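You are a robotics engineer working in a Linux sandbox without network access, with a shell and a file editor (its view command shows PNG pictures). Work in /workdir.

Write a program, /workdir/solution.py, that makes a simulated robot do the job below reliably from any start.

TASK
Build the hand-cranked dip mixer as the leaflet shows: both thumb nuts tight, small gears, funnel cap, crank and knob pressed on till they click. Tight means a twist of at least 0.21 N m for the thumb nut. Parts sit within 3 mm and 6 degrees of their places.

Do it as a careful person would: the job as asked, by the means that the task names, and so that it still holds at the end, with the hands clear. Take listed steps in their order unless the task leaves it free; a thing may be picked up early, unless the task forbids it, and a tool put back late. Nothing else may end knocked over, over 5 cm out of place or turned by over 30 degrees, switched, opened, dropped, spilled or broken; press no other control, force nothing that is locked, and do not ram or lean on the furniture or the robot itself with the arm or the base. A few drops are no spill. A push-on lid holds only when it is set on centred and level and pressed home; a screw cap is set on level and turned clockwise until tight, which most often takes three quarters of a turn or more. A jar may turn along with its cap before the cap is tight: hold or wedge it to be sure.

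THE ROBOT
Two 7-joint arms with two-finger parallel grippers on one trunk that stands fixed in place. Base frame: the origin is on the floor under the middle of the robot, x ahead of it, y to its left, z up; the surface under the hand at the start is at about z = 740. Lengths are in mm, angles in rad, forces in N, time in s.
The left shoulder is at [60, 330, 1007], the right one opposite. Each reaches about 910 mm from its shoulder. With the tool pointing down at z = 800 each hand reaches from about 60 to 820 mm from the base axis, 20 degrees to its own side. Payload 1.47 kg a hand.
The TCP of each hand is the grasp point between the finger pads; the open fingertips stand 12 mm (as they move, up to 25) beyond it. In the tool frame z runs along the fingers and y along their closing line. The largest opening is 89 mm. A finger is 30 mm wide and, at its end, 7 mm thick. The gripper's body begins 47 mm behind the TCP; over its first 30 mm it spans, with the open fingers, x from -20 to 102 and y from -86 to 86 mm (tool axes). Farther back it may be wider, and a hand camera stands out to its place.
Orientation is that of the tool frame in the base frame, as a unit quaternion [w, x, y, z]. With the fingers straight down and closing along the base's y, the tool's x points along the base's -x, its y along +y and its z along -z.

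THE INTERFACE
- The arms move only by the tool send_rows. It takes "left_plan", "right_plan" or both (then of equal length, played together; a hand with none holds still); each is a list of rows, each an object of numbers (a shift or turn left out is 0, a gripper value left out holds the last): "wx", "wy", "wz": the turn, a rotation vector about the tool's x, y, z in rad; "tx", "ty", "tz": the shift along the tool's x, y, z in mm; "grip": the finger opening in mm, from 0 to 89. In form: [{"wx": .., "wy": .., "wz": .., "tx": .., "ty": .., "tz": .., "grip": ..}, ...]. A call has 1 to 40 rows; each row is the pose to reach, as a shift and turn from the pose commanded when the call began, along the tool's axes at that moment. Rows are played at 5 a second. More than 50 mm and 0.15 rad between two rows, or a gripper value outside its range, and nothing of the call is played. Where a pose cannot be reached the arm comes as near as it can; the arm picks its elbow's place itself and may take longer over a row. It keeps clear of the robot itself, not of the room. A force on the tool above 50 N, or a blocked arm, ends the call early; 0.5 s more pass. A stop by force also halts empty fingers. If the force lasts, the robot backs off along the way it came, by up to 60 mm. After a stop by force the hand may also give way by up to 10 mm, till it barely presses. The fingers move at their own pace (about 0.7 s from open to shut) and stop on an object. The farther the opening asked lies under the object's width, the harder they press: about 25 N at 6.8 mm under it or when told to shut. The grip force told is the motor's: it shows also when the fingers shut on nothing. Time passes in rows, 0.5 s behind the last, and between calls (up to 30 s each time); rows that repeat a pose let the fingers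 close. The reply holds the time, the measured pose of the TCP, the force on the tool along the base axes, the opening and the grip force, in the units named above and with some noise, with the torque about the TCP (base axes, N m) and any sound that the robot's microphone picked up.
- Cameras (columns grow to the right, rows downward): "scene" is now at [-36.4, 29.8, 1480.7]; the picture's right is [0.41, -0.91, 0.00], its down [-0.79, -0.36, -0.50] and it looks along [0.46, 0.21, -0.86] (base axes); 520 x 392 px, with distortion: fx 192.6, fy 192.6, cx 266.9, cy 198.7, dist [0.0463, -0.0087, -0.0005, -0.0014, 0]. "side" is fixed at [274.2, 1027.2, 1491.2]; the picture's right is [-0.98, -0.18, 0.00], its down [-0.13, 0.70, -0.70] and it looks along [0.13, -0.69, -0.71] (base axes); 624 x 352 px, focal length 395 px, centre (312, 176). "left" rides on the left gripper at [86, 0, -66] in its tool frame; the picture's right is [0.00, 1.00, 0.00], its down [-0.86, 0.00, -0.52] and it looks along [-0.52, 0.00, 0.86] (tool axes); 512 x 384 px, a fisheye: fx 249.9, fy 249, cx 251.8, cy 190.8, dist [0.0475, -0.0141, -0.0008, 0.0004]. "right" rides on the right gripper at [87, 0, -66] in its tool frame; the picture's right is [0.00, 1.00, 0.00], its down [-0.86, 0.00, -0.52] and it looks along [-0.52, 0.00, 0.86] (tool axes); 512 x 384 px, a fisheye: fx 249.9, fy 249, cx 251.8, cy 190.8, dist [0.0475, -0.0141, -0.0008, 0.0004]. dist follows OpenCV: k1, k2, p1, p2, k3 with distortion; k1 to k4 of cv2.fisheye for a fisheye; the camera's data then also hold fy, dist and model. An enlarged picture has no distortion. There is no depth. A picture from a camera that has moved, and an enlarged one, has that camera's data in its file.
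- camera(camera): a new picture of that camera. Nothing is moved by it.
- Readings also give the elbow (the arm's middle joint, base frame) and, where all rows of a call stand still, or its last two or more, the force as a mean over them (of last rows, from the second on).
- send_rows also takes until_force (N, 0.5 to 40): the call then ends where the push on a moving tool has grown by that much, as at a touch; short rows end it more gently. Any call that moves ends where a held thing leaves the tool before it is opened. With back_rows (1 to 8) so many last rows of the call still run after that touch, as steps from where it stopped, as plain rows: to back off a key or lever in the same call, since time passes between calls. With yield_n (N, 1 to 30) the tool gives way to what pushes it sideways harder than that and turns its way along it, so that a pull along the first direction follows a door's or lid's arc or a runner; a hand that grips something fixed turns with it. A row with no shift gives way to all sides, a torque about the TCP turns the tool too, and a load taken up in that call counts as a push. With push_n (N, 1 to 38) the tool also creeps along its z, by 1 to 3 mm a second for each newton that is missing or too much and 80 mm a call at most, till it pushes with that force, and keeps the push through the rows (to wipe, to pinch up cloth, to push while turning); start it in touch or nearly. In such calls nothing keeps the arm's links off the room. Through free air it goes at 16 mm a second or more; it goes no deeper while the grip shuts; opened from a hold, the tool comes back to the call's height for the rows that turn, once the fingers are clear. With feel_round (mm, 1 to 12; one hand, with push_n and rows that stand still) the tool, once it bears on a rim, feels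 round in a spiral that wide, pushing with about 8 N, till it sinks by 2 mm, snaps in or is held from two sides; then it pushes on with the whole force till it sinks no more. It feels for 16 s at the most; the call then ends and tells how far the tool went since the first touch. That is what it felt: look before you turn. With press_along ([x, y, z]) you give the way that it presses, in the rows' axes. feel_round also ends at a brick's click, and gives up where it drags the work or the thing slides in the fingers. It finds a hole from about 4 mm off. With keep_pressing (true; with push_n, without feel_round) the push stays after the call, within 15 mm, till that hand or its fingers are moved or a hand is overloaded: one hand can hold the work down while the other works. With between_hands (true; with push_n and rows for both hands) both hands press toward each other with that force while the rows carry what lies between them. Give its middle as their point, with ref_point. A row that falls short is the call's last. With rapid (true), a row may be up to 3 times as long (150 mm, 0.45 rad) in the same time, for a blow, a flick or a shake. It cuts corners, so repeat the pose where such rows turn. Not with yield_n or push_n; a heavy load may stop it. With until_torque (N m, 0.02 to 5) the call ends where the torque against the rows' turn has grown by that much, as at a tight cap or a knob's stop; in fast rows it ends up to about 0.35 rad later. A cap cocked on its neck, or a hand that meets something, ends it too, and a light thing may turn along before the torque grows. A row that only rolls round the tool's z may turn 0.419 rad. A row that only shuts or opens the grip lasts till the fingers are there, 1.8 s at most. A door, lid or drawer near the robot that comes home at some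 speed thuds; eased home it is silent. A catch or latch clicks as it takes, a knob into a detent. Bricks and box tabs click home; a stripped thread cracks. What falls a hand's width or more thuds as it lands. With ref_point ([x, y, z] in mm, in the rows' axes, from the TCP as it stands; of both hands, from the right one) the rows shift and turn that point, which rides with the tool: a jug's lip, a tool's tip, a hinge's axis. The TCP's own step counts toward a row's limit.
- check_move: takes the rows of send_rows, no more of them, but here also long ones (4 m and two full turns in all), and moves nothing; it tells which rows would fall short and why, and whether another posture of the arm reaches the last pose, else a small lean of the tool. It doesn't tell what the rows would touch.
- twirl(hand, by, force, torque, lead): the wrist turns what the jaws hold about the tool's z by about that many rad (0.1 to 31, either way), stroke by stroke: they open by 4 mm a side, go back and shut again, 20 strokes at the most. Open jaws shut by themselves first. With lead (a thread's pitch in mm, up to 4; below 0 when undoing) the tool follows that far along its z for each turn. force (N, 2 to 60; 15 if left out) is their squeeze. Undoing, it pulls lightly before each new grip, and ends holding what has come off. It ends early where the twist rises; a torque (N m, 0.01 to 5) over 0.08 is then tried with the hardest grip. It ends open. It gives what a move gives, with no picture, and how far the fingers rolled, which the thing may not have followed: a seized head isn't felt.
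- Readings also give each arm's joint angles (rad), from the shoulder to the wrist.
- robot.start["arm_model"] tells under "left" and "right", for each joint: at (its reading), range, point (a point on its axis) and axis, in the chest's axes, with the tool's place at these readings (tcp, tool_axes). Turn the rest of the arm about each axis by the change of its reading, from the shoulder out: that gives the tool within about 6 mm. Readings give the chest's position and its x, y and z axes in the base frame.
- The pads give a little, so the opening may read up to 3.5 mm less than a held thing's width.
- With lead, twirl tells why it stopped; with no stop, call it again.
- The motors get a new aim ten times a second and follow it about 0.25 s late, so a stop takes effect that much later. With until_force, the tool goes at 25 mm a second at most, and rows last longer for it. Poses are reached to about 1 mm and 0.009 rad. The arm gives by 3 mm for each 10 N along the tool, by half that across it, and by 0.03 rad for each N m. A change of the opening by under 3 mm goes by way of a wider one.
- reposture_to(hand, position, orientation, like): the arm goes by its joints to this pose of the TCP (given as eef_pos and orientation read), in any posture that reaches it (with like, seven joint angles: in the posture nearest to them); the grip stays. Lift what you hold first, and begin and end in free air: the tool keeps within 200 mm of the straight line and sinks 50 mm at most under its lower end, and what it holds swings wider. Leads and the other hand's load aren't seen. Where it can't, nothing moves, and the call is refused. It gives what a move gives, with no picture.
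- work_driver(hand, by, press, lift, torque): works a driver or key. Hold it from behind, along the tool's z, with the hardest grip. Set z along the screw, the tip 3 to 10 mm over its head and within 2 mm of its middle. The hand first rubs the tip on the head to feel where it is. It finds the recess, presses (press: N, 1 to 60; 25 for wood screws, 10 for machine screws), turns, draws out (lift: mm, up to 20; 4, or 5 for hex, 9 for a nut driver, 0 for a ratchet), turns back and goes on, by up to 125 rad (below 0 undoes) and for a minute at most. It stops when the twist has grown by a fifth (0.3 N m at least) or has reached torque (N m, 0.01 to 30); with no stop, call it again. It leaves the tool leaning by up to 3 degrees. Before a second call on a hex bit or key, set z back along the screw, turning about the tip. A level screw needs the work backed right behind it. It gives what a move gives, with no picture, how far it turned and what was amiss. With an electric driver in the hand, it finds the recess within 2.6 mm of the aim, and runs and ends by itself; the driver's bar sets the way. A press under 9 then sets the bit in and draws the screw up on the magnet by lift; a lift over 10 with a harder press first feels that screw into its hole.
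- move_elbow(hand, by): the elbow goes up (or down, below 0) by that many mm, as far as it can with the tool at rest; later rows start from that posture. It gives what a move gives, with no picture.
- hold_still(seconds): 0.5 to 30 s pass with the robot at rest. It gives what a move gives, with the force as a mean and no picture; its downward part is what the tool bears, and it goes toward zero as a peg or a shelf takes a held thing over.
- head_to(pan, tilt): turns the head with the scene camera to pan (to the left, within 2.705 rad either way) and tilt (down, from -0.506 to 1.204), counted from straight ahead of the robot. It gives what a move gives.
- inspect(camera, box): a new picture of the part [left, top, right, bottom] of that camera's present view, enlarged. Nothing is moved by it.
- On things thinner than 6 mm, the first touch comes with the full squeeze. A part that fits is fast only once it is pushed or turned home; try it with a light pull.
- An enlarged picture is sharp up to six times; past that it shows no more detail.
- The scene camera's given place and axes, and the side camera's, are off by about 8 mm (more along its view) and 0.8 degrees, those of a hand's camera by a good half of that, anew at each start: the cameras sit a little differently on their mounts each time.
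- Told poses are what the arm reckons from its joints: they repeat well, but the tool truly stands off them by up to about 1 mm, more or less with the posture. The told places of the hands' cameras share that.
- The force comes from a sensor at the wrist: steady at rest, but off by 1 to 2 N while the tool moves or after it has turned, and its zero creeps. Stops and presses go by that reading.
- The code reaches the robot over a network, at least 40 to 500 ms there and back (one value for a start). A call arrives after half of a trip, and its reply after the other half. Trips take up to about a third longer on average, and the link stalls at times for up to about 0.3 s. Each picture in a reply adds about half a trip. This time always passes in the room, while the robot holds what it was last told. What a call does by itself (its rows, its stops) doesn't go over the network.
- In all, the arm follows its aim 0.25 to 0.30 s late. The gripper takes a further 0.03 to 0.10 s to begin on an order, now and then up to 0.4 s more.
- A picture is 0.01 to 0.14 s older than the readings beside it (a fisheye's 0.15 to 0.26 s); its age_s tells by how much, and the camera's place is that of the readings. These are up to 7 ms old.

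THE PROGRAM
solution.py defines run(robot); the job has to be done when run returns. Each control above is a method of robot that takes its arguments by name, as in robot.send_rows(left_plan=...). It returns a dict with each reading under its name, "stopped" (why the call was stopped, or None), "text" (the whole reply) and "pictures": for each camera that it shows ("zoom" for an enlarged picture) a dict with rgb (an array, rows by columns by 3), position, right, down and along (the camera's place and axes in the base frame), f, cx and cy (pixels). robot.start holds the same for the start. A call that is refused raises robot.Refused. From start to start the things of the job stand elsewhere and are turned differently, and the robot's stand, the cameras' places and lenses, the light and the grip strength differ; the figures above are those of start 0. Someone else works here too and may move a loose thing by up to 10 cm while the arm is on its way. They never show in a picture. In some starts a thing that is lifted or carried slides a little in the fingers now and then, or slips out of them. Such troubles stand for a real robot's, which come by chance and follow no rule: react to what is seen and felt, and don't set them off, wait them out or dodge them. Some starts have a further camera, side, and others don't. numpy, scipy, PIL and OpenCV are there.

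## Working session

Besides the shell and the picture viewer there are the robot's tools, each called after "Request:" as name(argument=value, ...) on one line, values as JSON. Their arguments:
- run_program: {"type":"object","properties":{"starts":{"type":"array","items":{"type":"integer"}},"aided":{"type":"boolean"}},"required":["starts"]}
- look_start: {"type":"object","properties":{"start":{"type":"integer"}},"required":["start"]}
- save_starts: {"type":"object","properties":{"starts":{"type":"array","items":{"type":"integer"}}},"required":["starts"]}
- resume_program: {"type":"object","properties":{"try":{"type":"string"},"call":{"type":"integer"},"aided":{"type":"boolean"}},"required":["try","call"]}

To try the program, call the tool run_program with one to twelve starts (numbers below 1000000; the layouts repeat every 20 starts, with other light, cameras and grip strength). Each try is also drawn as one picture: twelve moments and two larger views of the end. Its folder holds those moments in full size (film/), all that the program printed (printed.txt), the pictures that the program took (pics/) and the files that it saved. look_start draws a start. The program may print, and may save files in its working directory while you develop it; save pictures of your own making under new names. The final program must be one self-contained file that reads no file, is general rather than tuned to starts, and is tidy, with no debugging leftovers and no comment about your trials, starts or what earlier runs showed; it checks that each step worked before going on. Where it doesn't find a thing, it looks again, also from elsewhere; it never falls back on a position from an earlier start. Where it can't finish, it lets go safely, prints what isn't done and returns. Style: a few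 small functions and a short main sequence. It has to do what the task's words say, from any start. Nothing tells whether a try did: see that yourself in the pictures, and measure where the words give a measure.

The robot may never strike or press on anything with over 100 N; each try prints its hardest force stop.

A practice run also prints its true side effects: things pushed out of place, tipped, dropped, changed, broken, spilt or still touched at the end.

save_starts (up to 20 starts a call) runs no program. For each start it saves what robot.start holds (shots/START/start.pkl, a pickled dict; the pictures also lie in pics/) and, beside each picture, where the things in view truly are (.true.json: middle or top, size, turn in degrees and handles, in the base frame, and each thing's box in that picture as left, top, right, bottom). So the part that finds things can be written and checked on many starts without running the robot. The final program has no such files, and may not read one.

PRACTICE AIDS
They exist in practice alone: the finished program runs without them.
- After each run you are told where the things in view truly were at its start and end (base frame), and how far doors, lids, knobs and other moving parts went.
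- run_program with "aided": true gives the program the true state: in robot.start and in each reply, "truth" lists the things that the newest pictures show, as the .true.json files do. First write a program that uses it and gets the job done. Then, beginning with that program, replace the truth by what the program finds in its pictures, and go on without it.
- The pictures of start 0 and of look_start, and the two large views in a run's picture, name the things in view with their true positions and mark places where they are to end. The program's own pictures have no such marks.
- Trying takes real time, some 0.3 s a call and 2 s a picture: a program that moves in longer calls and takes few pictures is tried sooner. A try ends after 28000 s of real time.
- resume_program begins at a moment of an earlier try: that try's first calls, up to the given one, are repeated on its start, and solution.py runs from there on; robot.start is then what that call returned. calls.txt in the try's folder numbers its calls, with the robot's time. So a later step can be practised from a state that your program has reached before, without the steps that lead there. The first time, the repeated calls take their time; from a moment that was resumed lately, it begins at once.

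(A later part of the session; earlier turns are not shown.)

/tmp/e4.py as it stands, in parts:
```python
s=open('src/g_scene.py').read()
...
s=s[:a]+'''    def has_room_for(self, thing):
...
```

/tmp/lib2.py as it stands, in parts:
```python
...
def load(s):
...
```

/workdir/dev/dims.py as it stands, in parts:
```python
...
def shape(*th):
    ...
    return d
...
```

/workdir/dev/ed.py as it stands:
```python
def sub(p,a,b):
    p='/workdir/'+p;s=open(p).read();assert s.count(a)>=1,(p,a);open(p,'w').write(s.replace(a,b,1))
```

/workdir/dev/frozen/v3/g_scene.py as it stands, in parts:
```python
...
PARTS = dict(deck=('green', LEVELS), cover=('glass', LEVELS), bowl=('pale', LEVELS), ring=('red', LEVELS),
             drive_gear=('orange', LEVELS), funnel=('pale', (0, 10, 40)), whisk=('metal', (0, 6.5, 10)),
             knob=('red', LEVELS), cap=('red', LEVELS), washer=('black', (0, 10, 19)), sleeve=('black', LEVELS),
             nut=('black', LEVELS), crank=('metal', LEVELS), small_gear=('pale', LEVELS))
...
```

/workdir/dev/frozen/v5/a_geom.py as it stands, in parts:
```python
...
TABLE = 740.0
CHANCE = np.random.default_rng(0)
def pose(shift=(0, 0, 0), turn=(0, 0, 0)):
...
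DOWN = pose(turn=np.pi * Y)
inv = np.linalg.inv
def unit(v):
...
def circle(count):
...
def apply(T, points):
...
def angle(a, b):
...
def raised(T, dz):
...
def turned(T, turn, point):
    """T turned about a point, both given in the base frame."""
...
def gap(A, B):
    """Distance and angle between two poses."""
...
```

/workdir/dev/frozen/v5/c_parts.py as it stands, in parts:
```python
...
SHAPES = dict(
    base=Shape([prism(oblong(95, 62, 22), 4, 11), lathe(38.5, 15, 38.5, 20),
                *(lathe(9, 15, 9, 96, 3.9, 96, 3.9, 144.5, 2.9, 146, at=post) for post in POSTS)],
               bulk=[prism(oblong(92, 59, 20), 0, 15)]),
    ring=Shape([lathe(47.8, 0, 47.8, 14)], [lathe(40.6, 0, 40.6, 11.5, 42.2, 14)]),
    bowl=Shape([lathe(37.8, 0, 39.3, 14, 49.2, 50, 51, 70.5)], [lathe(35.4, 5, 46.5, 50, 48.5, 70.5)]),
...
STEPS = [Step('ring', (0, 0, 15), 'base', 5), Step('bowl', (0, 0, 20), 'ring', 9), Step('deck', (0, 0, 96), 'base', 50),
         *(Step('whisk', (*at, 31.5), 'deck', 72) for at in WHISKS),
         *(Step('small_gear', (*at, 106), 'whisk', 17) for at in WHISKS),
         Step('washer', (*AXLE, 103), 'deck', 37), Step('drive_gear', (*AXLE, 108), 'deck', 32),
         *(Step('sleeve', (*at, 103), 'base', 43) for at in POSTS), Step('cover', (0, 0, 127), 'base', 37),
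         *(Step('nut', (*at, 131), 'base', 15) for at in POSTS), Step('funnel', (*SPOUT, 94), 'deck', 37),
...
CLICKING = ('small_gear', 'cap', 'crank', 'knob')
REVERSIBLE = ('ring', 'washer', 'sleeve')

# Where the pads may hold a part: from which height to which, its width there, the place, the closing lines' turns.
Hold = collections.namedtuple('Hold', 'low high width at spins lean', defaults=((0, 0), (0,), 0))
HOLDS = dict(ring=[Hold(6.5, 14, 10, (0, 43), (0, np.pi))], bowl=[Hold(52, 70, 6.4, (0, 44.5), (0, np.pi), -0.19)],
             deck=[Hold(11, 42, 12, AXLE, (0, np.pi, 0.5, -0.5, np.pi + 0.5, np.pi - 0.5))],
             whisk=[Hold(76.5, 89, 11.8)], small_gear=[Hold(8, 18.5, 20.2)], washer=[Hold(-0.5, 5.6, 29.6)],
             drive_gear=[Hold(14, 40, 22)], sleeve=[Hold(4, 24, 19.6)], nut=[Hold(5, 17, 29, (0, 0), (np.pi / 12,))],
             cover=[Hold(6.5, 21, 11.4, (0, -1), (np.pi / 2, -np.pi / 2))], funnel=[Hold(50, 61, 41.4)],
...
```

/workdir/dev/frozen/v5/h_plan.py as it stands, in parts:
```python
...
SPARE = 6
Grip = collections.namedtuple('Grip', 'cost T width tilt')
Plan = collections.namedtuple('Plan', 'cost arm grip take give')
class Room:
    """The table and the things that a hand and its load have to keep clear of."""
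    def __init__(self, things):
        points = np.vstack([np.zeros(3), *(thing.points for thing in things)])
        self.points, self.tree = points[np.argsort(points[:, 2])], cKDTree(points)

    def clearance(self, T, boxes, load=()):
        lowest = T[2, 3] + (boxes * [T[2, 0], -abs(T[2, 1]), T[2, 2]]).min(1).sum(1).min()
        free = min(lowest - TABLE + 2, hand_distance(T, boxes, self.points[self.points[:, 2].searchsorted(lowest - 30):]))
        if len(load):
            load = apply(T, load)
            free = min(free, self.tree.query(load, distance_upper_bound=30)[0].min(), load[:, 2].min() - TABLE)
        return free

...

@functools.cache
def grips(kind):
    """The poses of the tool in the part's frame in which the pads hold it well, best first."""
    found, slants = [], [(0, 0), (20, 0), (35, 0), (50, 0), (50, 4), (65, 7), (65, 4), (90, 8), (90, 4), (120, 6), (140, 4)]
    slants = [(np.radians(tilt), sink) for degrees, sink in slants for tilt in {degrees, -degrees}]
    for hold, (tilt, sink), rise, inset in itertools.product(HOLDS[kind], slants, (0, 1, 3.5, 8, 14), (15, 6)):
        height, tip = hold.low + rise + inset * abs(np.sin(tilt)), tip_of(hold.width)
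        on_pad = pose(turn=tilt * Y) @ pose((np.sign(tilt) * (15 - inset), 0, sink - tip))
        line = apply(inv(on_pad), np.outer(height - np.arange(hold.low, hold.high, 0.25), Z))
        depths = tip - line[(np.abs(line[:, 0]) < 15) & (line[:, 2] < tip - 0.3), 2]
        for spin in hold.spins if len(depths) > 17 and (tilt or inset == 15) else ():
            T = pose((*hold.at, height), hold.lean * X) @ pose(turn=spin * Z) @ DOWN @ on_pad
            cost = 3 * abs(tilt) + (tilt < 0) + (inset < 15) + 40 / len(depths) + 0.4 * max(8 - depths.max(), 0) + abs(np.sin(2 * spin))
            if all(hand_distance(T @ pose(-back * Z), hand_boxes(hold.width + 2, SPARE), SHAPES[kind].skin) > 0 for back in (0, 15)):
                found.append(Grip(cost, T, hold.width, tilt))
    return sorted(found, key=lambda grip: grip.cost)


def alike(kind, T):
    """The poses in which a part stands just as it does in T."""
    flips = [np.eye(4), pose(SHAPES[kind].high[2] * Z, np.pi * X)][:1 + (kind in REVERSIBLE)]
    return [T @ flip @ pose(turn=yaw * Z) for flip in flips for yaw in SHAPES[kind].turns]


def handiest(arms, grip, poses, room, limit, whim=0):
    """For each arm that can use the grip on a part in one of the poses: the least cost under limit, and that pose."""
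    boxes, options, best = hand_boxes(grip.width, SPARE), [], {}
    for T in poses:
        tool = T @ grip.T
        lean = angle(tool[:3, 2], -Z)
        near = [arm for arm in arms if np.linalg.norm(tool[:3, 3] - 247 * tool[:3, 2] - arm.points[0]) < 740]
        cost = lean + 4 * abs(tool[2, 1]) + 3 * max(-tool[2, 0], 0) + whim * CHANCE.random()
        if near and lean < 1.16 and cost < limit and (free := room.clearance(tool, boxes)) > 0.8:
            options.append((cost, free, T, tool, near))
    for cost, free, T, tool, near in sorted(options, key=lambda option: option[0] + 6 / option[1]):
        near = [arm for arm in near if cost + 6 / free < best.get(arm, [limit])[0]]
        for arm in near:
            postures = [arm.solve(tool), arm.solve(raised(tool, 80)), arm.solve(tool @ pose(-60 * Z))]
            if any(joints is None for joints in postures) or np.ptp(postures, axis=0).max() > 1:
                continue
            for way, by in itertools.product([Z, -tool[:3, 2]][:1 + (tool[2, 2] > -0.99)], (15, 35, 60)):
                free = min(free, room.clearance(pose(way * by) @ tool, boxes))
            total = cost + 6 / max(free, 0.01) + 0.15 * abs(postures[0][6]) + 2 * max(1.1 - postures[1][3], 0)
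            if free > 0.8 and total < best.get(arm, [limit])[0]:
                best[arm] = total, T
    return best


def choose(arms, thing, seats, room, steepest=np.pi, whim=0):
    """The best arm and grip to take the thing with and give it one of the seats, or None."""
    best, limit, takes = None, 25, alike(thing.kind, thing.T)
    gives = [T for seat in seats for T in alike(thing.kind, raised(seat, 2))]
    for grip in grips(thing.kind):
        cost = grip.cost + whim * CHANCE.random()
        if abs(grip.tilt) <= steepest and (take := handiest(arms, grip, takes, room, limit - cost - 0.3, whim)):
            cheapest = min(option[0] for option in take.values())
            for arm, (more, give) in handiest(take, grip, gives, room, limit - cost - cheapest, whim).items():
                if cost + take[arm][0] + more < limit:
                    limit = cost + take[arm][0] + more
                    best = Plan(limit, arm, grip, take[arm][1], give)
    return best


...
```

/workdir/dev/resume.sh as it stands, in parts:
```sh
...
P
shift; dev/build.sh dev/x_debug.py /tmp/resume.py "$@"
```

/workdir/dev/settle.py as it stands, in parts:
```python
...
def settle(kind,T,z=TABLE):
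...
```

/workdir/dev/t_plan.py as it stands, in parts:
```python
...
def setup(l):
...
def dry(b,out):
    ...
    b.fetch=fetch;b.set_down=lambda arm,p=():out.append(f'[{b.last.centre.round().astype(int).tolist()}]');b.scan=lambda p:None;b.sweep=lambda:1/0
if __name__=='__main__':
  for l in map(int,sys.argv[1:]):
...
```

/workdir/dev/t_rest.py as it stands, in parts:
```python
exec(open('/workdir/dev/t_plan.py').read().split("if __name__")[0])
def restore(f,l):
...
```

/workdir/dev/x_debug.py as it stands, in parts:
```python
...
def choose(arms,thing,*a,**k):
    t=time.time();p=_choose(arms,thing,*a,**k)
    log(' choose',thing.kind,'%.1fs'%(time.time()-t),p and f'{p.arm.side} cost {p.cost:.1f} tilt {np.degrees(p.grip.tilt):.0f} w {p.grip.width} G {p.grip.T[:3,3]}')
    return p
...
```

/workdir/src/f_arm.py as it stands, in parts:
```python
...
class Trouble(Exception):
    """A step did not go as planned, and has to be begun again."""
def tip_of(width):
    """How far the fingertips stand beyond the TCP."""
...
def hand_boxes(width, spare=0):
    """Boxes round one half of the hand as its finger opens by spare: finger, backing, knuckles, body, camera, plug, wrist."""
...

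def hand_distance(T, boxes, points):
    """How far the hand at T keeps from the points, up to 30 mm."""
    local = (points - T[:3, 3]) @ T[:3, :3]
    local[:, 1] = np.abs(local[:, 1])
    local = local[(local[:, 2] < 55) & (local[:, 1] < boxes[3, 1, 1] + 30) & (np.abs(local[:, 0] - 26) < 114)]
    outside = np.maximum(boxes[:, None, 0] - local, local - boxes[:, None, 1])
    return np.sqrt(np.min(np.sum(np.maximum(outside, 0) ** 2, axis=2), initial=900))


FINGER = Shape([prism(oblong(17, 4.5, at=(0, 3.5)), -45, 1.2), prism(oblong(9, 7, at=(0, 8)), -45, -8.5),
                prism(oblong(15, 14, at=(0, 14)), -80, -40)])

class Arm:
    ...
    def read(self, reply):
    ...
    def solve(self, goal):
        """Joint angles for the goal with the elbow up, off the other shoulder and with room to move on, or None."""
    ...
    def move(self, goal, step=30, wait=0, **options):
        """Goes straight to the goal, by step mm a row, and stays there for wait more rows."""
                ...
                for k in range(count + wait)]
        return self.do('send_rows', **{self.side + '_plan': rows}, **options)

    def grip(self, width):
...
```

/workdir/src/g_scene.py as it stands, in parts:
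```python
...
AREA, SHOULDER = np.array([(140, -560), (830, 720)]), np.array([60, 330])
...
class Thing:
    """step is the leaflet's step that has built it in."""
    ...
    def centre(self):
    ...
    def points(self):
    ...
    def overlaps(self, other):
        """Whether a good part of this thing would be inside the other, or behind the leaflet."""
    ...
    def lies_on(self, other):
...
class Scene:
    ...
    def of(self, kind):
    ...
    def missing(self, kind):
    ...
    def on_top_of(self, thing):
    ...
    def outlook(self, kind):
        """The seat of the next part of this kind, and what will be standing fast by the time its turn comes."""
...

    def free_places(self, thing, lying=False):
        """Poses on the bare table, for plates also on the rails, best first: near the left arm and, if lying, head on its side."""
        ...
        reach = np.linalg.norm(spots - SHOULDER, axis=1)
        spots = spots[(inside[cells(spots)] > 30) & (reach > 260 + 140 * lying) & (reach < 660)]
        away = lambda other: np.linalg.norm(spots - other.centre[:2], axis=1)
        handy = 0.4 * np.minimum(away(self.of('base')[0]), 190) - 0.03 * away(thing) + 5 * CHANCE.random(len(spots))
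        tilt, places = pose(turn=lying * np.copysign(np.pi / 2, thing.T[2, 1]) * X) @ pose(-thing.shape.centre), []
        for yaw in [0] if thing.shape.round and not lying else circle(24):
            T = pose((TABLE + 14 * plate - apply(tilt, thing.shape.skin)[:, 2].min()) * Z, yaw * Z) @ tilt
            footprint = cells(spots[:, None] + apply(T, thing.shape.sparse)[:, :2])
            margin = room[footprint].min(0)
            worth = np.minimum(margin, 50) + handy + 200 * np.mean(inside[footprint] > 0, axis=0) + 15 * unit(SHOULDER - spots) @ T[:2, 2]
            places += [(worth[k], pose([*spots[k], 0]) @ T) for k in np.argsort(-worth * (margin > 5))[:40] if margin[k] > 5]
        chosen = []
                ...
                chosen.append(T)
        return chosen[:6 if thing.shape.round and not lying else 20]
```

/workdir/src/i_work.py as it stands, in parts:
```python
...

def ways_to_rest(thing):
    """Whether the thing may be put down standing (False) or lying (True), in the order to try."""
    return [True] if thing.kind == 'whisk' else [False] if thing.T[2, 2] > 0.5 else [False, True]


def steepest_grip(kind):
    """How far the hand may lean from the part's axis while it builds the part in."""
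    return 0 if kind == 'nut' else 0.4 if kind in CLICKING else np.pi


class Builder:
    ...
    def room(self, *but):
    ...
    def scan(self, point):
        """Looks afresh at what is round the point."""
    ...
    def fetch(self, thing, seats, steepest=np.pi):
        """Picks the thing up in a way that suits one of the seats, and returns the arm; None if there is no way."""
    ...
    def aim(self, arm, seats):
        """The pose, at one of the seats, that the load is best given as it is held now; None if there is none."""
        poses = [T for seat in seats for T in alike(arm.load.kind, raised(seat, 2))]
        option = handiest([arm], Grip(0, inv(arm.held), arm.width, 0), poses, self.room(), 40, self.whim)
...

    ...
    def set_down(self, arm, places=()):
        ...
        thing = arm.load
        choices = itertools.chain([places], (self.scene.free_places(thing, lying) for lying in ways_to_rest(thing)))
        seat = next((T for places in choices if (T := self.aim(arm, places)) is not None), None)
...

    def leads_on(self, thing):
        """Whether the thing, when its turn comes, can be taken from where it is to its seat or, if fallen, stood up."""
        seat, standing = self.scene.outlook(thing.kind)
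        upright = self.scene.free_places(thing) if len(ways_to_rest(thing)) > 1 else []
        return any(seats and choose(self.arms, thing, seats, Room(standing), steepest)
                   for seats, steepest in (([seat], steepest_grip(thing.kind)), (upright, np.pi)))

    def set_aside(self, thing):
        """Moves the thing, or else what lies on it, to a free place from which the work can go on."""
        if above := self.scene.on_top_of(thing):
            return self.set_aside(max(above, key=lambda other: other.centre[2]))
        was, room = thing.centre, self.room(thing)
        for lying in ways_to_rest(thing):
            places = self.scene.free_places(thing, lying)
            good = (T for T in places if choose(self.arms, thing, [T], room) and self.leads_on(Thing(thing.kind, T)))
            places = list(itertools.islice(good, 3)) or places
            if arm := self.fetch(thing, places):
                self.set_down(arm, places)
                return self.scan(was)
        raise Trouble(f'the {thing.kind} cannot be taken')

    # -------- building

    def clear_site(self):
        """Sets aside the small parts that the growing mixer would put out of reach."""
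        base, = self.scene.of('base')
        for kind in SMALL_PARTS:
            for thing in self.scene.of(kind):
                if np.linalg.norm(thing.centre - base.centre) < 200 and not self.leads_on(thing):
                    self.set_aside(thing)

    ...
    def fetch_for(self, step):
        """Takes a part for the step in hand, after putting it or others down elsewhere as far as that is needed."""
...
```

```bash
cd /workdir; export OMP_NUM_THREADS=1 OPENBLAS_NUM_THREADS=1; cat > dev/t_drop.py <<'E'
# python3 dev/t_drop.py REPEATS kind[:tilt] ... : dry-run of the recovery from every resting pose
exec(open('/workdir/dev/t_plan.py').read().split("if __name__")[0]);exec(open('/workdir/dev/settle.py').read())
REST=pickle.load(open('/workdir/dev/rest.pkl','rb'))
def dropped(kind,T0,seed):
    rng=np.random.default_rng(seed)
    while True:
        b=setup(int(rng.integers(20)));sc=b.scene
        if sc.missing('cap'): continue
        for st in STEPS:
            t=[t for t in sc.of(st.kind) if t.loose][0]
            if st.kind==kind: break
            t.T=sc.of('base')[0].T@pose(st.place);t.step=st
        sc.things.remove(t)
        T=pose(turn=rng.uniform(0,7)*Z)@T0;T[:2,3]+=t.centre[:2]+rng.normal(0,45,2)-apply(T,t.shape.centre)[:2];t.T=T
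        if sc.table.find_simplex(t.centre[:2])>=0 and b.room().tree.query(t.points)[0].min()>1 and not any(t.lies_on(o) or t.overlaps(o) for o in sc.things): sc.things.append(t);return b,st,t
if __name__=='__main__':
  for a in sys.argv[2:]:
    kind,*only=a.split(':')
    for key,n,T0 in REST[kind]:
        if key[0]==0 or (only and str(key[0]) not in only) or (not only and n<3): continue
        res=[]
        for seed in range(int(sys.argv[1])):
            b,st,t=dropped(kind,T0,seed+key[0]);out=[];t0=time.time();dry(b,out);where=t.centre[:2].round().astype(int).tolist()
            def set_down(arm,p=()): b.last.T=settle(b.last.kind,raised(b.last.T,0),TABLE+14*(b.last.kind in('deck','cover')));out.append('[%.0f]'%np.degrees(angle(b.last.T[:3,2],Z)))
            b.set_down=set_down
            try: b.fetch_for(st);ok=''
            except Trouble as e: ok=f'FAIL{where} '
            res.append(ok+' '.join(o.replace(kind[:6],'') for o in out if 'None' not in o)+' %.0fs'%(time.time()-t0))
        print(kind,key,' | '.join(res),flush=True)
E
(timeout 570 python3 dev/t_drop.py 4 bowl ring drive_gear funnel whisk knob cap > /tmp/d1.log 2>&1 & timeout 570 python3 dev/t_drop.py 4 washer sleeve nut small_gear crank deck cover > /tmp/d2.log 2>&1; wait); cat /tmp/d1.log /tmp/d2.log | cut -c1-420
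```

```text
bowl (78,)  L50:9 2s |  L-20:7 1s |  L20:8 1s |  L35:9 3s
bowl (180,) FAIL[391, 451]  3s | FAIL[540, 347]  3s | FAIL[593, 261]  3s | FAIL[511, 331]  2s
ring (90,)  L65:13 7s |  R65:12 6s |  L65:12 5s |  L50:13 7s
ring (180,)  L0:4 2s |  L0:4 2s |  L0:4 2s | deck>L20:4 [0]  L0:4 7s
drive_gear (120,)  R-65:13 2s | >L120:13 [118] >L-120:12 [118]  L-65:15 113s | >L-90:9 [118]  L-65:19 48s | >R-90:9 [118] >L-120:11 [118]  R-65:13 125s
funnel (72,)  R65:9 2s | FAIL[522, -323]  69s |  R65:15 3s |  L-20:10 3s
```

```bash
cd /workdir; export OMP_NUM_THREADS=1 OPENBLAS_NUM_THREADS=1; cat /tmp/d2.log; ps aux | grep t_drop | head -3; timeout 100 python3 - <<'E'
exec(open('/workdir/dev/t_drop.py').read().split("if __name__=='__main__':\n  for a")[0])
for k in PARTS:
    t=time.time();g=grips(k);print(k,len(g),sorted(collections.Counter(round(abs(np.degrees(x.tilt))) for x in g).items()),'%.1fs'%(time.time()-t))
E
```

```text
agent    20472  0.0  0.0   4320  2656 ?        S    09:24   0:00 grep t_drop
deck 724 [(0, 30), (20, 120), (35, 120), (50, 240), (65, 198), (90, 16)] 1.5s
cover 206 [(0, 8), (20, 24), (35, 20), (50, 38), (65, 52), (90, 64)] 0.4s
bowl 32 [(0, 2), (20, 16), (35, 6), (50, 8)] 0.3s
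ring 56 [(0, 4), (20, 4), (50, 12), (65, 36)] 0.1s
drive_gear 164 [(0, 5), (20, 20), (35, 18), (50, 38), (65, 40), (90, 40), (120, 3)] 0.4s
funnel 111 [(0, 3), (20, 10), (35, 4), (50, 12), (65, 24), (90, 24), (120, 16), (140, 18)] 0.2s
whisk 83 [(0, 3), (20, 10), (35, 6), (50, 14), (65, 24), (90, 24), (120, 2)] 0.1s
knob 189 [(0, 5), (20, 18), (35, 16), (50, 32), (65, 38), (90, 40), (120, 20), (140, 20)] 0.2s
cap 89 [(0, 3), (20, 4), (35, 2), (50, 6), (65, 18), (90, 24), (120, 14), (140, 18)] 0.1s
washer 62 [(0, 2), (50, 4), (65, 14), (90, 16), (120, 10), (140, 16)] 0.0s
sleeve 185 [(0, 5), (20, 16), (35, 14), (50, 32), (65, 38), (90, 40), (120, 20), (140, 20)] 0.1s
nut 121 [(0, 3), (20, 10), (35, 6), (50, 16), (65, 28), (90, 24), (120, 16), (140, 18)] 0.1s
crank 422 [(0, 14), (20, 36), (35, 24), (50, 56), (65, 76), (90, 80), (120, 60), (140, 76)] 0.5s
small_gear 17 [(0, 1), (20, 4), (35, 1), (65, 3), (90, 8)] 0.1s
```

```bash
cd /workdir; for f in runs/017_start60 runs/017_start72 runs/019_start83 runs/019_start94 runs/019_start80 runs/019_start86; do echo "== $f"; grep -n "has slipped" $f/log.txt | cut -d: -f1 | head -2 | while read n; do head -$((n+12)) $f/log.txt | tail -30 | grep -v "fit#\|{'grip\|MIXER" | sed -E "s/send_rows //; s/'//g; s/ +/ /g; s/\{t[xyz][^}]*\}//; s/ M \[[^]]*\]//" | grep -B2 -A4 "has slipped" | cut -c1-170; echo; done; done
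```

```text
== runs/017_start60
[156 t326] l 3  {until_force: 4} -> [356.1 99.9 776.2] F [0. 0.1 0.4] w 23.2 g 0.1 
[158 t331] l 5  {until_force: 20} -> [356.4 100.2 801.1] F [-0.3 0.1 0. ] w 0.0 g 19.7 
[158 t331] TROUBLE the whisk has slipped out of the fingers
[158 t331] CALL recover
[159 t332] CALL scan [356.4 100.2 801.1]
[176 t359] update 5 7s missing [] new [(whisk, [401, 103, 754], 86)]
[176 t359] choose whisk 1.1s None

[201 t420] CALL set_down right
[202 t424] reposture_to r 1 {} {position: [349.92, 100.03, 1000.04], orientation: [0.16, -0.11, 0.98, -0.1], like: [1.14, 0.14, 0.0, 1.82, -0.41, 1.22, -2.07]} -> [364.1 
[202 t424] TROUBLE the whisk has slipped out of the fingers
[202 t424] ==== STEP 0 ring
[202 t424] choose ring 1.6s left cost 3.8 tilt 0 w 10 G [-0. 43. 32.35]
[212 t445] choose ring 1.1s left cost 3.8 tilt 0 w 10 G [-0. 43. 32.35]
[217 t455] l 3  {until_force: 5} -> [338.1 374.1 776.9] F [ 0.2 0.1 -0.1] w 21.6 g 0.1 

== runs/017_start72
[784 t1457] r 4  {until_force: 4} -> [ 310.7 -246.2 771.5] F [0.1 0. 0. ] w 31.9 g 0.1 
[786 t1461] r 4  {until_force: 20} -> [ 311. -246.2 792.1] F [ 0.1 0.2 -0.1] w 19.6 g 26.1 
[791 t1469] TROUBLE the sleeve has slipped out of the fingers
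[791 t1469] CALL recover
[792 t1471] CALL scan [437.6 84.7 925.2]
[811 t1501] update 5 2s missing [] new [(sleeve, [444, 24, 761], 0)]
[811 t1501] ==== STEP 10 sleeve

== runs/019_start83
[534 t708] l 3  {until_force: 4} -> [314.7 171.7 779.3] F [0.1 0.1 0.2] w 32.4 g 0.1 
[536 t710] l 4  {until_force: 20} -> [314.8 171.8 786.7] F [-0.3 0. 0. ] w 0.0 g 20.9 stopped in row 4 (left hand): the held thing left the tool; the commanded pose is no
[536 t710] TROUBLE the small_gear has slipped out of the fingers
[536 t710] CALL recover
[538 t713] l 3  -> [309.2 168.3 804.9] F [-0.3 0. -0.1] w 12.0 g 0.0 
[538 t713] CALL scan [314.8 171.8 786.7]
[555 t730] update 5 2s missing [] new [(small_gear, [327, 180, 750], 3)]

== runs/019_start94
[874 t1427] l 4  {until_force: 4} -> [340.4 246.7 778.2] F [ 0.5 0. -0.1] w 37.5 g 0.0 
[876 t1430] l 4  {until_force: 20} -> [340.6 247.7 797.7] F [ 0.1 -0.4 -0.3] w 9.3 g 3.1 
[876 t1430] TROUBLE the crank has slipped out of the fingers
[876 t1430] CALL recover
[877 t1431] CALL scan [340.6 247.7 797.7]
[894 t1449] update 5 2s missing [] new [(crank, [315, 246, 756], 13)]
[894 t1449] ==== STEP 15 cap

== runs/019_start80
[533 t959] l 4  {until_force: 4} -> [386.8 446.8 819.2] F [0.2 0.1 0.2] w 17.9 g 0.0 
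[535 t963] l 4  {until_force: 20} -> [386.6 446.9 839. ] F [-0.1 -0.1 -2.6] w 6.9 g 23.3 
[538 t967] TROUBLE the bowl has slipped out of the fingers
[538 t967] CALL recover
[539 t969] CALL scan [386.2 446.5 949.7]
[556 t993] update 5 5s missing [bowl] new []
[556 t993] ==== STEP 1 bowl

== runs/019_start86
[326 t465] r 3  {until_force: 4} -> [ 631.4 -177.5 841.1] F [ 0. -0.2 0.2] w 24.8 g 0.0 
[328 t468] r 4  {until_force: 20} -> [ 631.5 -177.8 861.3] F [ 0.1 0.1 -0.1] w 0.0 g 22.5 
[328 t468] TROUBLE the whisk has slipped out of the fingers
[328 t468] CALL recover
[329 t469] CALL scan [ 631.5 -177.8 861.3]
[347 t490] update 5 2s missing [] new [(whisk, [633, -178, 786], 1)]
[347 t490] ==== STEP 4 whisk

[759 t1218] r 4  {until_force: 4} -> [ 398. -100.6 782.5] F [-0.2 0. -0.4] w 40.9 g 0.0 
[761 t1222] r 4  {until_force: 20} -> [ 398.5 -100.8 802.7] F [0.1 0.2 0.1] w 0.0 g 18.6 stopped in row 4 (right hand): the held thing left the tool; the commanded pose i
[761 t1222] TROUBLE the nut has slipped out of the fingers
[761 t1222] CALL recover
[762 t1223] CALL scan [ 398.5 -100.8 802.7]
[780 t1243] update 5 2s missing [] new [(nut, [398, -100, 758], 1)]
[780 t1243] ==== STEP 13 nut
```

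```bash
cd /workdir; export OMP_NUM_THREADS=1 OPENBLAS_NUM_THREADS=1; cat > /tmp/p.py <<'E'
exec(open('/workdir/dev/t_drop.py').read().split("if __name__=='__main__':\n  for a")[0])
import cProfile,pstats,signal
kind=sys.argv[1];key,n,T0=[r for r in REST[kind] if r[0][0]==int(sys.argv[2])][0]
b,st,t=dropped(kind,T0,int(sys.argv[3])+key[0]);out=[];dry(b,out)
def alarm(*a): raise Trouble('time')
signal.signal(signal.SIGALRM,alarm);signal.alarm(50)
p=cProfile.Profile();p.enable()
try: b.fetch_for(st)
except Trouble as e: print(e)
p.disable();print(out);pstats.Stats(p).sort_stats('cumtime').print_stats(12)
E
(python3 /tmp/p.py drive_gear 120 1 > /tmp/p1 2>&1 & timeout 100 python3 /tmp/p.py washer 90 0 > /tmp/p2 2>&1; wait); cat /tmp/p1 /tmp/p2 | grep -v "^$" | cut -c1-130
```

```text
time
['drive_ None', 'drive_>None']
         16931003 function calls (16929477 primitive calls) in 50.000 seconds
   Ordered by: cumulative time
   List reduced from 202 to 12 due to restriction <12>
   ncalls  tottime  percall  cumtime  percall filename:lineno(function)
        1    0.000    0.000   50.000   50.000 /workdir/src/i_work.py:265(fetch_for)
        1    0.000    0.000   47.525   47.525 /workdir/src/i_work.py:228(set_aside)
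       12    0.019    0.002   46.742    3.895 /workdir/src/h_plan.py:84(choose)
     2372    0.968    0.000   46.317    0.020 /workdir/src/h_plan.py:60(handiest)
        4    0.000    0.000   42.269   10.567 /workdir/src/i_work.py:235(<genexpr>)
        3    0.000    0.000   25.931    8.644 /workdir/src/i_work.py:221(leads_on)
 2114/588    0.002    0.000   25.466    0.043 {built-in method builtins.any}
        5    0.000    0.000   25.465    5.093 /workdir/src/i_work.py:225(<genexpr>)
    14378    0.165    0.000   23.189    0.002 /workdir/src/h_plan.py:17(clearance)
    14744   17.318    0.001   23.136    0.002 /workdir/src/f_arm.py:26(hand_distance)
     6334    1.475    0.000   19.610    0.003 /workdir/src/f_arm.py:83(solve)
    44002    3.008    0.000    8.821    0.000 /workdir/src/f_arm.py:72(chain)
time
['washer None', 'washer>None']
         5806230 function calls in 50.001 seconds
   Ordered by: cumulative time
   List reduced from 197 to 12 due to restriction <12>
   ncalls  tottime  percall  cumtime  percall filename:lineno(function)
        1    0.000    0.000   50.001   50.001 /workdir/src/i_work.py:265(fetch_for)
        8    0.007    0.001   47.074    5.884 /workdir/src/h_plan.py:84(choose)
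      641    0.719    0.001   47.004    0.073 /workdir/src/h_plan.py:60(handiest)
        1    0.000    0.000   44.044   44.044 /workdir/src/i_work.py:228(set_aside)
    13301    0.161    0.000   40.786    0.003 /workdir/src/h_plan.py:17(clearance)
    13425   29.056    0.002   40.431    0.003 /workdir/src/f_arm.py:26(hand_distance)
        2    0.000    0.000   31.585   15.793 /workdir/src/i_work.py:235(<genexpr>)
        2    0.000    0.000   15.526    7.763 <string>:12(fetch)
   250419   11.542    0.000   11.542    0.000 {method 'reduce' of 'numpy.ufunc' objects}
     1263    0.288    0.000    3.799    0.003 /workdir/src/f_arm.py:83(solve)
```

```bash
cd /workdir; export OMP_NUM_THREADS=1 OPENBLAS_NUM_THREADS=1; python3 - <<'E'
exec(open('/workdir/dev/ed.py').read())
def between(p,a,b,new):
    p='/workdir/'+p;s=open(p).read();i=s.index(a);j=s.index(b,i);open(p,'w').write(s[:i]+new+s[j:])
between('src/f_arm.py','def hand_distance','FINGER = ','''def hand_distance(T, boxes, points):
    """How far the hand at T keeps from the points (three rows: x, y and z), up to 30 mm."""
    back, boxes = np.float32(inv(T)[:3]), np.float32(boxes)[..., None]
    local = back[:, :3] @ points + back[:, 3:]
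    local[1] = np.abs(local[1])
    local = local.compress((local[2] < 55) & (local[1] < boxes[3, 1, 1] + 30) & (np.abs(local[0] - 26) < 114), axis=1)
    outside = local - np.minimum(np.maximum(local, boxes[:, 0]), boxes[:, 1])
    return float(np.sqrt(np.einsum('bkn,bkn->bn', outside, outside).min(initial=900)))


''')
sub('src/h_plan.py',"self.points, self.tree = points[np.argsort(points[:, 2])], cKDTree(points)","self.points, self.tree = np.array(points[np.argsort(points[:, 2])].T, np.float32, order='C'), cKDTree(points)")
sub('src/h_plan.py',"""        free = min(lowest - TABLE + 2, hand_distance(T, boxes, self.points[self.points[:, 2].searchsorted(lowest - 30):]))
""","""        free = lowest - TABLE + 2
        if free > 0:
            free = min(free, hand_distance(T, boxes, self.points[:, self.points[2].searchsorted(np.float32(lowest - 30)):]))
""")
between('src/h_plan.py','@functools.cache\ndef grips','def alike','''@functools.cache
def grips(kind):
    """The poses of the tool in the part's frame in which the pads hold it well, from its top or its foot, best first."""
    found, leans = [], [(0, 0), (20, 0), (35, 0), (50, 0), (50, 4), (65, 7), (65, 4), (90, 8), (90, 4)]
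    leans = [(np.radians(lean), sink, flip) for degrees, sink in leans for lean in {degrees, -degrees} for flip in range(1 + (degrees > 20))]
    for hold, (lean, sink, flip), rise, inset in itertools.product(HOLDS[kind], leans, (0, 1, 3.5, 8, 14), (15, 6)):
        height, tip, slant = hold.low + rise + inset * abs(np.sin(lean)), tip_of(hold.width), abs(flip * np.pi - abs(lean))
        on_pad = pose(turn=lean * Y) @ pose((np.sign(lean) * (15 - inset), 0, sink - tip))
        line = apply(inv(on_pad), np.outer(height - np.arange(hold.low, hold.high, 0.25), Z))
        depths = tip - line[(np.abs(line[:, 0]) < 15) & (line[:, 2] < tip - 0.3), 2]
        for spin in hold.spins if len(depths) > 17 and (lean or inset == 15) else ():
            T = pose((*hold.at, hold.low + hold.high - height if flip else height), hold.lean * X) @ pose(turn=spin * Z)
            T = T @ pose(turn=flip * np.pi * Y) @ DOWN @ on_pad
            cost = 3 * slant + (lean < 0) + (inset < 15) + 40 / len(depths) + 0.4 * max(8 - depths.max(), 0) + abs(np.sin(2 * spin))
            if all(hand_distance(T @ pose(-back * Z), hand_boxes(hold.width + 2, SPARE), SHAPES[kind].skin.T) > 0 for back in (0, 15)):
                found.append(Grip(cost + hold.cost, T, hold.width, slant))
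    return sorted(found, key=lambda grip: grip.cost)


''')
sub('src/h_plan.py',"'cost T width tilt'","'cost T width slant'")
sub('src/h_plan.py',"if abs(grip.tilt) <= steepest and","if grip.slant <= steepest and")
sub('src/h_plan.py',"""    boxes, options, best = hand_boxes(grip.width, SPARE), [], {}
    for T in poses:
        tool = T @ grip.T
        lean = angle(tool[:3, 2], -Z)
        near = [arm for arm in arms if np.linalg.norm(tool[:3, 3] - 247 * tool[:3, 2] - arm.points[0]) < 740]
        cost = lean + 4 * abs(tool[2, 1]) + 3 * max(-tool[2, 0], 0) + whim * CHANCE.random()
        if near and lean < 1.16 and cost < limit and (free := room.clearance(tool, boxes)) > 0.8:
            options.append((cost, free, T, tool, near))
""","""    boxes, options, best, tools = hand_boxes(grip.width, SPARE), [], {}, np.reshape(poses, (-1, 4, 4)) @ grip.T
    leans = angle(tools[:, :3, 2], -Z)
    costs = leans + 4 * np.abs(tools[:, 2, 1]) + 3 * np.maximum(-tools[:, 2, 0], 0) + whim * CHANCE.random(len(tools))
    for k in np.flatnonzero((leans < 1.16) & (np.abs(tools[:, 2, 1]) < 0.55) & (costs < limit)):
        near = [arm for arm in arms if np.linalg.norm(tools[k, :3, 3] - 247 * tools[k, :3, 2] - arm.points[0]) < 740]
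        if near and (free := room.clearance(tools[k], boxes)) > 0.8:
            options.append((costs[k], free, poses[k], tools[k], near))
""")
sub('src/h_plan.py',"""    best, limit, takes = None, 25, alike(thing.kind, thing.T)
    gives = [T for seat in seats for T in alike(thing.kind, raised(seat, 2))]
""","""    best, limit, takes = None, 28, alike(thing.kind, [thing.T])
    gives = alike(thing.kind, [raised(seat, 2) for seat in seats])
""")
between('src/h_plan.py','def alike','def handiest','''def alike(kind, poses):
    """All poses in which a part stands just as it does in one of the given ones."""
    flips = [np.eye(4), pose(SHAPES[kind].high[2] * Z, np.pi * X)][:1 + (kind in REVERSIBLE)]
    turns = [flip @ pose(turn=yaw * Z) for flip in flips for yaw in SHAPES[kind].turns]
    return np.reshape(np.reshape(poses, (-1, 1, 4, 4)) @ turns, (-1, 4, 4))


''')
sub('src/h_plan.py',"np.reshape(poses, (-1, 4, 4)) @ grip.T","poses @ grip.T")
sub('src/i_work.py',"poses = [T for seat in seats for T in alike(arm.load.kind, raised(seat, 2))]","poses = alike(arm.load.kind, [raised(seat, 2) for seat in seats])")
sub('src/c_parts.py',"""the place, the closing lines' turns.
Hold = collections.namedtuple('Hold', 'low high width at spins lean', defaults=((0, 0), (0,), 0))
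HOLDS = dict(ring=[Hold(6.5, 14, 10, (0, 43), (0, np.pi))], bowl=[Hold(52, 70, 6.4, (0, 44.5), (0, np.pi), -0.19)],
""","""the place, the closing lines' turns,
# the wall's lean, and what speaks against holding it there.
Hold = collections.namedtuple('Hold', 'low high width at spins lean cost', defaults=((0, 0), (0,), 0, 0))
HOLDS = dict(ring=[Hold(6.5, 14, 10, (0, 43), (0, np.pi))],
             bowl=[Hold(52, 70, 6.4, (0, 44.5), (0, np.pi), -0.19), Hold(1, 14, 77.5, cost=4)],
""")
sub('src/c_parts.py',"""             whisk=[Hold(76.5, 89, 11.8)], small_gear=[Hold(8, 18.5, 20.2)], washer=[Hold(-0.5, 5.6, 29.6)],
             drive_gear=[Hold(14, 40, 22)], sleeve=""","""             whisk=[Hold(76.5, 89, 11.8)], small_gear=[Hold(8, 18.5, 20.2), Hold(0.5, 8, 31.5, cost=5)],
             washer=[Hold(-0.5, 5.6, 29.6)], drive_gear=[Hold(14, 40, 22), Hold(0.5, 8, 64.5, cost=5)],
             sleeve=""")
sub('src/c_parts.py',"REVERSIBLE = ('ring', 'washer', 'sleeve')\n","REVERSIBLE = ('ring', 'washer', 'sleeve')\nLYING_TILT = dict(whisk=1.48, funnel=1.29, bowl=1.35, drive_gear=2.06, small_gear=2.08)\n")
between('src/i_work.py','def ways_to_rest','def steepest_grip','''def ways_to_rest(thing):
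    """The tilts in which the thing may be let go, in the order to try: those from which it comes to stand, then lying."""
    skin, lying = thing.shape.skin, LYING_TILT.get(thing.kind, np.pi / 2)
    toppling = np.arctan2(skin[skin[:, 2] < 1.5, 1].max(), thing.shape.centre[2])
    return [lying] if thing.kind == 'whisk' else [0] if thing.T[2, 2] > 0.9 else [0.35 * toppling, 0.72 * toppling, lying]


''')
sub('src/i_work.py',"(self.scene.free_places(thing, lying) for lying in ways_to_rest(thing))","(self.scene.free_places(thing, tilt) for tilt in ways_to_rest(thing))")
between('src/i_work.py','    def leads_on','    # -------- building','''    def leads_on(self, thing):
        """Whether the thing, when its turn comes, can be taken from where it is to its seat or, if fallen, stood up."""
        seat, standing = self.scene.outlook(thing.kind)
        room = Room(standing)
        return choose(self.arms, thing, [seat], room, steepest_grip(thing.kind)) or any(
            choose(self.arms, thing, self.scene.free_places(thing, tilt), room) for tilt in ways_to_rest(thing)[:-1])

    def good_places(self, thing, tilt):
        """Up to three free places that the thing can be given, those first from which the work can go on."""
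        places, tried, room = self.scene.free_places(thing, tilt), [], self.room(thing)
        while len(tried) < 5 and (plan := choose(self.arms, thing, places, room)):
            place = places.pop(np.argmin([gap(T, plan.give)[0] + 100 * angle(T[:3, 2], plan.give[:3, 2]) for T in places]))
            at_rest = place if tilt > 1.2 else turned(place, np.cross(place[:3, 2], Z), place[:3, 3])
            if self.leads_on(Thing(thing.kind, raised(at_rest, TABLE - Thing(thing.kind, at_rest).points[:, 2].min()))):
                return [place]
            tried.append(place)
        return tried

    def set_aside(self, thing):
        """Moves the thing, or else what lies on it, to a free place from which the work can go on."""
        if above := self.scene.on_top_of(thing):
            return self.set_aside(max(above, key=lambda other: other.centre[2]))
        was = thing.centre
        for tilt in ways_to_rest(thing):
            if (places := self.good_places(thing, tilt)) and (arm := self.fetch(thing, places)):
                self.set_down(arm, places)
                return self.scan(was)
        raise Trouble(f'the {thing.kind} cannot be taken')

''')
between('src/g_scene.py','    def free_places','        plate =','''    def free_places(self, thing, tilt):
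        """Poses with that tilt on the bare table, for plates also on the rails, best first: roomy, and handy for the left arm."""
''')
sub('src/g_scene.py',"(reach > 260 + 140 * lying)","(reach > (400 if tilt else 260))")
sub('src/g_scene.py',"""        tilt, places = pose(turn=lying * np.copysign(np.pi / 2, thing.T[2, 1]) * X) @ pose(-thing.shape.centre), []
        for yaw in [0] if thing.shape.round and not lying else circle(24):
            T = pose((TABLE + 14 * plate - apply(tilt, thing.shape.skin)[:, 2].min()) * Z, yaw * Z) @ tilt
""","""        handy, head_way = handy + 0 * reach, np.sign(tilt - 1.2) * unit(SHOULDER - spots)
        tilted, places = pose(turn=np.copysign(tilt, thing.T[2, 1]) * X) @ pose(-thing.shape.centre), []
        for yaw in [0] if thing.shape.round and not tilt else circle(24):
            T = pose((TABLE + 14 * plate - apply(tilted, thing.shape.skin)[:, 2].min()) * Z, yaw * Z) @ tilted
""".replace("handy, head_way = handy + 0 * reach, np","head_way = np"))
sub('src/g_scene.py',"15 * unit(SHOULDER - spots) @ T[:2, 2]","15 * head_way @ unit(T[:2, 2])")
sub('src/g_scene.py',"6 if thing.shape.round and not lying else 20","6 if thing.shape.round and not tilt else 20")
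sub('dev/t_plan.py',"p.grip.tilt","p.grip.slant");sub('dev/x_debug.py',"p.grip.tilt","p.grip.slant")
E
(timeout 500 python3 dev/t_drop.py 4 bowl ring drive_gear funnel whisk knob cap > /tmp/d1.log 2>&1 & timeout 500 python3 dev/t_drop.py 4 crank sleeve nut small_gear washer > /tmp/d2.log 2>&1; wait); cat /tmp/d1.log /tmp/d2.log | cut -c1-320
```

```text
bowl (78,)  L50:9 1s |  L20:7 1s |  L20:8 1s |  L35:9 1s
bowl (180,)  L115:16 [77]  L20:9 41s |  L115:16 [77]  L50:9 31s |  L115:16 [77]  L20:7 22s |  L115:16 [77]  R20:10 38s
ring (90,)  L65:13 3s |  R65:12 2s |  L65:12 2s |  L50:13 2s
ring (180,)  L0:4 1s |  L0:4 1s |  L0:4 1s | deck L20:4 [0]  L0:4 6s
drive_gear (120,)  R65:13 1s |  R90:14 [0]  L0:2 13s |  L90:10 [0]  L0:2 13s |  R90:10 [0]  L0:2 10s
funnel (72,)  R65:9 1s |  R90:11 [74]  L65:8 10s |  R65:15 0s |  L20:10 1s
funnel (180,) FAIL[563, -156]  7s | FAIL[500, -346]  9s | FAIL[612, -151]  8s | FAIL[420, -268]  8s
whisk (84,)  L0:2 2s | FAIL[637, -127]  2s |  L0:3 1s |  R20:5 3s
whisk (126,) FAIL[558, -120]  2s |  L0:3 1s |  R20:5 3s |  R0:2 1s
knob (90,)  L50:10 [0]  L0:2 9s |  L90:11 [87]  L90:16 [0]  L0:2 25s |  L90:9 [0]  L0:2 10s |  L90:12 [87]  L90:16 [0]  L0:2 28s
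crank (12, -180)  L0:4 1s |  L0:4 0s |  L0:3 0s |  L0:3 0s
crank (12, 180)  L0:7 0s | >R0:4 [13]  L0:4 4s |  L20:5 0s |  L0:3 0s
crank (90, -90) FAIL[569, 136]  7s | FAIL[254, -220]  8s |  L90:10 [90]  L90:12 [13]  L0:3 33s | FAIL[531, 131]  6s
crank (90, 90) FAIL[569, 136]  7s | FAIL[254, -220]  7s | FAIL[557, 98]  7s | FAIL[531, 131]  8s
crank (162, 30) FAIL[553, 65]  6s | FAIL[376, 80]  11s | FAIL[363, 303]  7s | FAIL[616, 112]  6s
sleeve (90,)  L0:3 2s |  L0:3 2s |  L0:2 1s |  L0:2 2s
sleeve (180,)  L0:3 3s |  L0:3 1s |  R65:12 2s |  R0:3 1s
nut (90,)  R0:3 0s |  L0:3 1s |  L0:4 0s |  L0:4 0s
nut (180,) >R20:7 [0]  L0:3 4s | >R20:6 [0]  L0:3 4s |  L0:6 0s | >R20:6 [0]  L0:3 5s
small_gear (90,)  L0:4 0s |  R0:4 0s |  L0:5 0s |  R0:4 0s
small_gear (120,)  R0:4 0s |  R0:4 0s |  L0:4 0s |  L0:4 0s
small_gear (180,)  L0:4 0s |  L0:4 0s |  R0:4 0s |  R0:4 0s
washer (90,)  L90:13 [0]  L0:8 4s | FAIL[592, 90]  7s | FAIL[479, -53]  5s |  L90:13 [180]  L0:8 7s
washer (180,) FAIL[476, 47]  6s | FAIL[575, 60]  6s | FAIL[507, 27]  5s | FAIL[569, 32]  5s
```

```bash
cd /workdir; export OMP_NUM_THREADS=1 OPENBLAS_NUM_THREADS=1; python3 - <<'E'
exec(open('/workdir/dev/ed.py').read())
sub('dev/t_drop.py',"if st.kind==kind: break","if st==[s for s in STEPS if s.kind==kind][-1]: break")
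E
cat > /tmp/p.py <<'E'
exec(open('/workdir/dev/t_drop.py').read().split("if __name__=='__main__':\n  for a")[0])
for a in sys.argv[1:]:
    kind,tl,seed=a.split(':');key,n,T0=[r for r in REST[kind] if r[0][0]==int(tl)][0]
    b,st,t=dropped(kind,T0,int(seed)+key[0]);room=b.room(t);print(a,t.centre.round(),'low',t.points[:,2].min().round(1),'axis',t.T[:3,2],'near %.0f'%room.tree.query(t.points)[0].min(),[o.kind for o in b.scene.on_top_of(t)])
    takes=alike(kind,[t.T]);ok=collections.Counter();gv=collections.Counter()
    P=[b.scene.free_places(t,x) for x in ways_to_rest(t)];print('  places',[len(p) for p in P],np.degrees(ways_to_rest(t)))
    for g in grips(kind):
        r=handiest(b.arms,g,takes,room,40)
        if r:
            ok[round(np.degrees(g.slant)),g.width]+=1
            for i,p in enumerate(P+[[b.scene.seat(st)[0]]]):
                if handiest(r,g,alike(kind,[raised(x,2) for x in p]),room,40): gv[i,round(np.degrees(g.slant))]+=1
    print('  take',dict(ok),'give',dict(gv))
E
python3 /tmp/p.py washer:180:0 washer:90:1 crank:90:0 crank:90:1 crank:162:0 funnel:180:0 whisk:84:1 knob:90:1
```

```text
washer:180:0 [476.  47. 743.] low 740.2 axis [-0. -0. -1.] near 3 []
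  places [20, 20, 20] [27.87 57.33 90.  ]
  take {} give {}
washer:90:1 [592.  90. 755.] low 740.4 axis [ 0.74  0.67 -0.  ] near 25 []
  places [20, 20, 20] [27.87 57.33 90.  ]
  take {} give {}
crank:90:0 [569. 136. 751.] low 740.0 axis [-1.    0.02 -0.  ] near 44 []
  places [16, 16, 16] [12.28 25.27 90.  ]
  take {} give {}
crank:90:1 [ 254. -220.  751.] low 740.0 axis [ 0.98 -0.22 -0.  ] near 33 []
  places [20, 20, 20] [12.28 25.27 90.  ]
  take {} give {}
crank:162:0 [553.  65. 751.] low 740.0 axis [-0.22 -0.17 -0.96] near 29 []
  places [10, 16, 15] [12.28 25.27 90.  ]
  take {} give {}
funnel:180:0 [ 563. -156.  771.] low 740.0 axis [-0. -0. -1.] near 2 []
  places [20, 20, 20] [ 3.74  7.69 73.91]
  take {} give {}
whisk:84:1 [ 655. -204.  753.] low 740.0 axis [0.4  0.91 0.1 ] near 35 []
  places [20] [84.8]
  take {(65, 11.8): 21, (90, 11.8): 24} give {(0, 65): 21, (1, 65): 21}
knob:90:1 [268. 158. 752.] low 740.4 axis [ 0.77 -0.63  0.04] near 52 []
  places [20, 20, 18] [11.68 24.02 90.  ]
  take {(90, 24): 26} give {(2, 90): 26}
```

```bash
cd /workdir; export OMP_NUM_THREADS=1 OPENBLAS_NUM_THREADS=1; cat > /tmp/p2.py <<'E'
exec(open('/workdir/dev/t_drop.py').read().split("if __name__=='__main__':\n  for a")[0])
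for a in sys.argv[1:]:
    kind,tl,seed=a.split(':');key,n,T0=[r for r in REST[kind] if r[0][0]==int(tl)][0]
    b,st,t=dropped(kind,T0,int(seed)+key[0]);room=b.room(t);C=collections.Counter();print(a,t.T[2,:3],[(o.kind,round(cKDTree(o.points).query(t.points)[0].min())) for o in b.scene.things if o is not t and cKDTree(o.points).query(t.points)[0].min()<70])
    for g in grips(kind):
      for T in alike(kind,[t.T]):
        tool=T@g.T;key=(round(np.degrees(g.slant)),g.width)
        if angle(tool[:3,2],-Z)>1.16 or abs(tool[2,1])>.55: continue
        bx=hand_boxes(g.width,SPARE)
        if Room([]).clearance(tool,bx)<.8: C[key,'table']+=1
        elif room.clearance(tool,bx)<.8: C[key,'things']+=1
        else: C[key,''.join('-+'[arm.solve(x) is not None] for arm in b.arms for x in (tool,raised(tool,80),tool@pose(-60*Z)))]+=1
    print('  ',sorted(C.items()))
E
python3 /tmp/p2.py crank:90:0 crank:90:1 crank:90:3 crank:162:0 knob:90:1
```

```text
crank:90:0 [-0.07 -1.   -0.  ] [('base', 44), ('leaflet', 60), ('ring', 58), ('bowl', 69)]
   [(((35, 77), 'table'), 4), (((50, 77), 'table'), 8), (((65, 77), 'table'), 20), (((90, 77), 'things'), 48), (((115, 77), 'table'), 20), (((130, 77), 'table'), 8), (((145, 77), 'table'), 4)]
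crank:90:1 [-0.07 -1.   -0.  ] [('board', 33)]
   [(((35, 77), 'table'), 4), (((50, 77), 'table'), 8), (((65, 77), 'table'), 20), (((90, 77), '----+-'), 24), (((90, 77), '------'), 24), (((115, 77), 'table'), 20), (((130, 77), 'table'), 8), (((145, 77), 'table'), 4)]
crank:90:3 [-0.07 -1.   -0.  ] [('leaflet', 47), ('base', 14), ('ring', 31), ('bowl', 41)]
   [(((35, 77), 'table'), 4), (((50, 77), 'table'), 8), (((65, 77), 'table'), 20), (((90, 77), 'things'), 48), (((115, 77), 'table'), 20), (((130, 77), 'table'), 8), (((145, 77), 'table'), 4)]
crank:162:0 [ 0.27 -0.08 -0.96] [('board', 57), ('base', 29), ('leaflet', 61), ('rack', 35)]
   [(((115, 26), 'table'), 16), (((115, 26), 'things'), 14), (((115, 77), 'table'), 20), (((130, 26), 'table'), 11), (((130, 26), 'things'), 29), (((130, 77), 'table'), 16), (((145, 26), 'table'), 4), (((145, 26), 'things'), 12), (((145, 77), 'table'), 8)]
knob:90:1 [0.01 1.   0.04] [('base', 52), ('ring', 69)]
   [(((35, 24), 'table'), 76), (((35, 24), 'things'), 4), (((50, 24), 'table'), 146), (((50, 24), 'things'), 14), (((65, 24), 'table'), 168), (((65, 24), 'things'), 22), (((90, 24), '++++++'), 2), (((90, 24), '+++-++'), 6), (((90, 24), '+++--+'), 2), (((90, 24), '+++---'), 18), (((90, 24), '---+++'), 4), (((90, 24), '---++-'), 4), (((90, 24), '------'), 32), (((90, 24), 'table'), 240), (((90, 24), 'things'), 92), (((115, 24), '------'), 8), (((115, 24), 'table'), 182), (((130, 24), '------'), 6), (((130, 24), 'table'), 154), (((145, 24), '------'), 4), (((145, 24), 'table'), 76)]
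```

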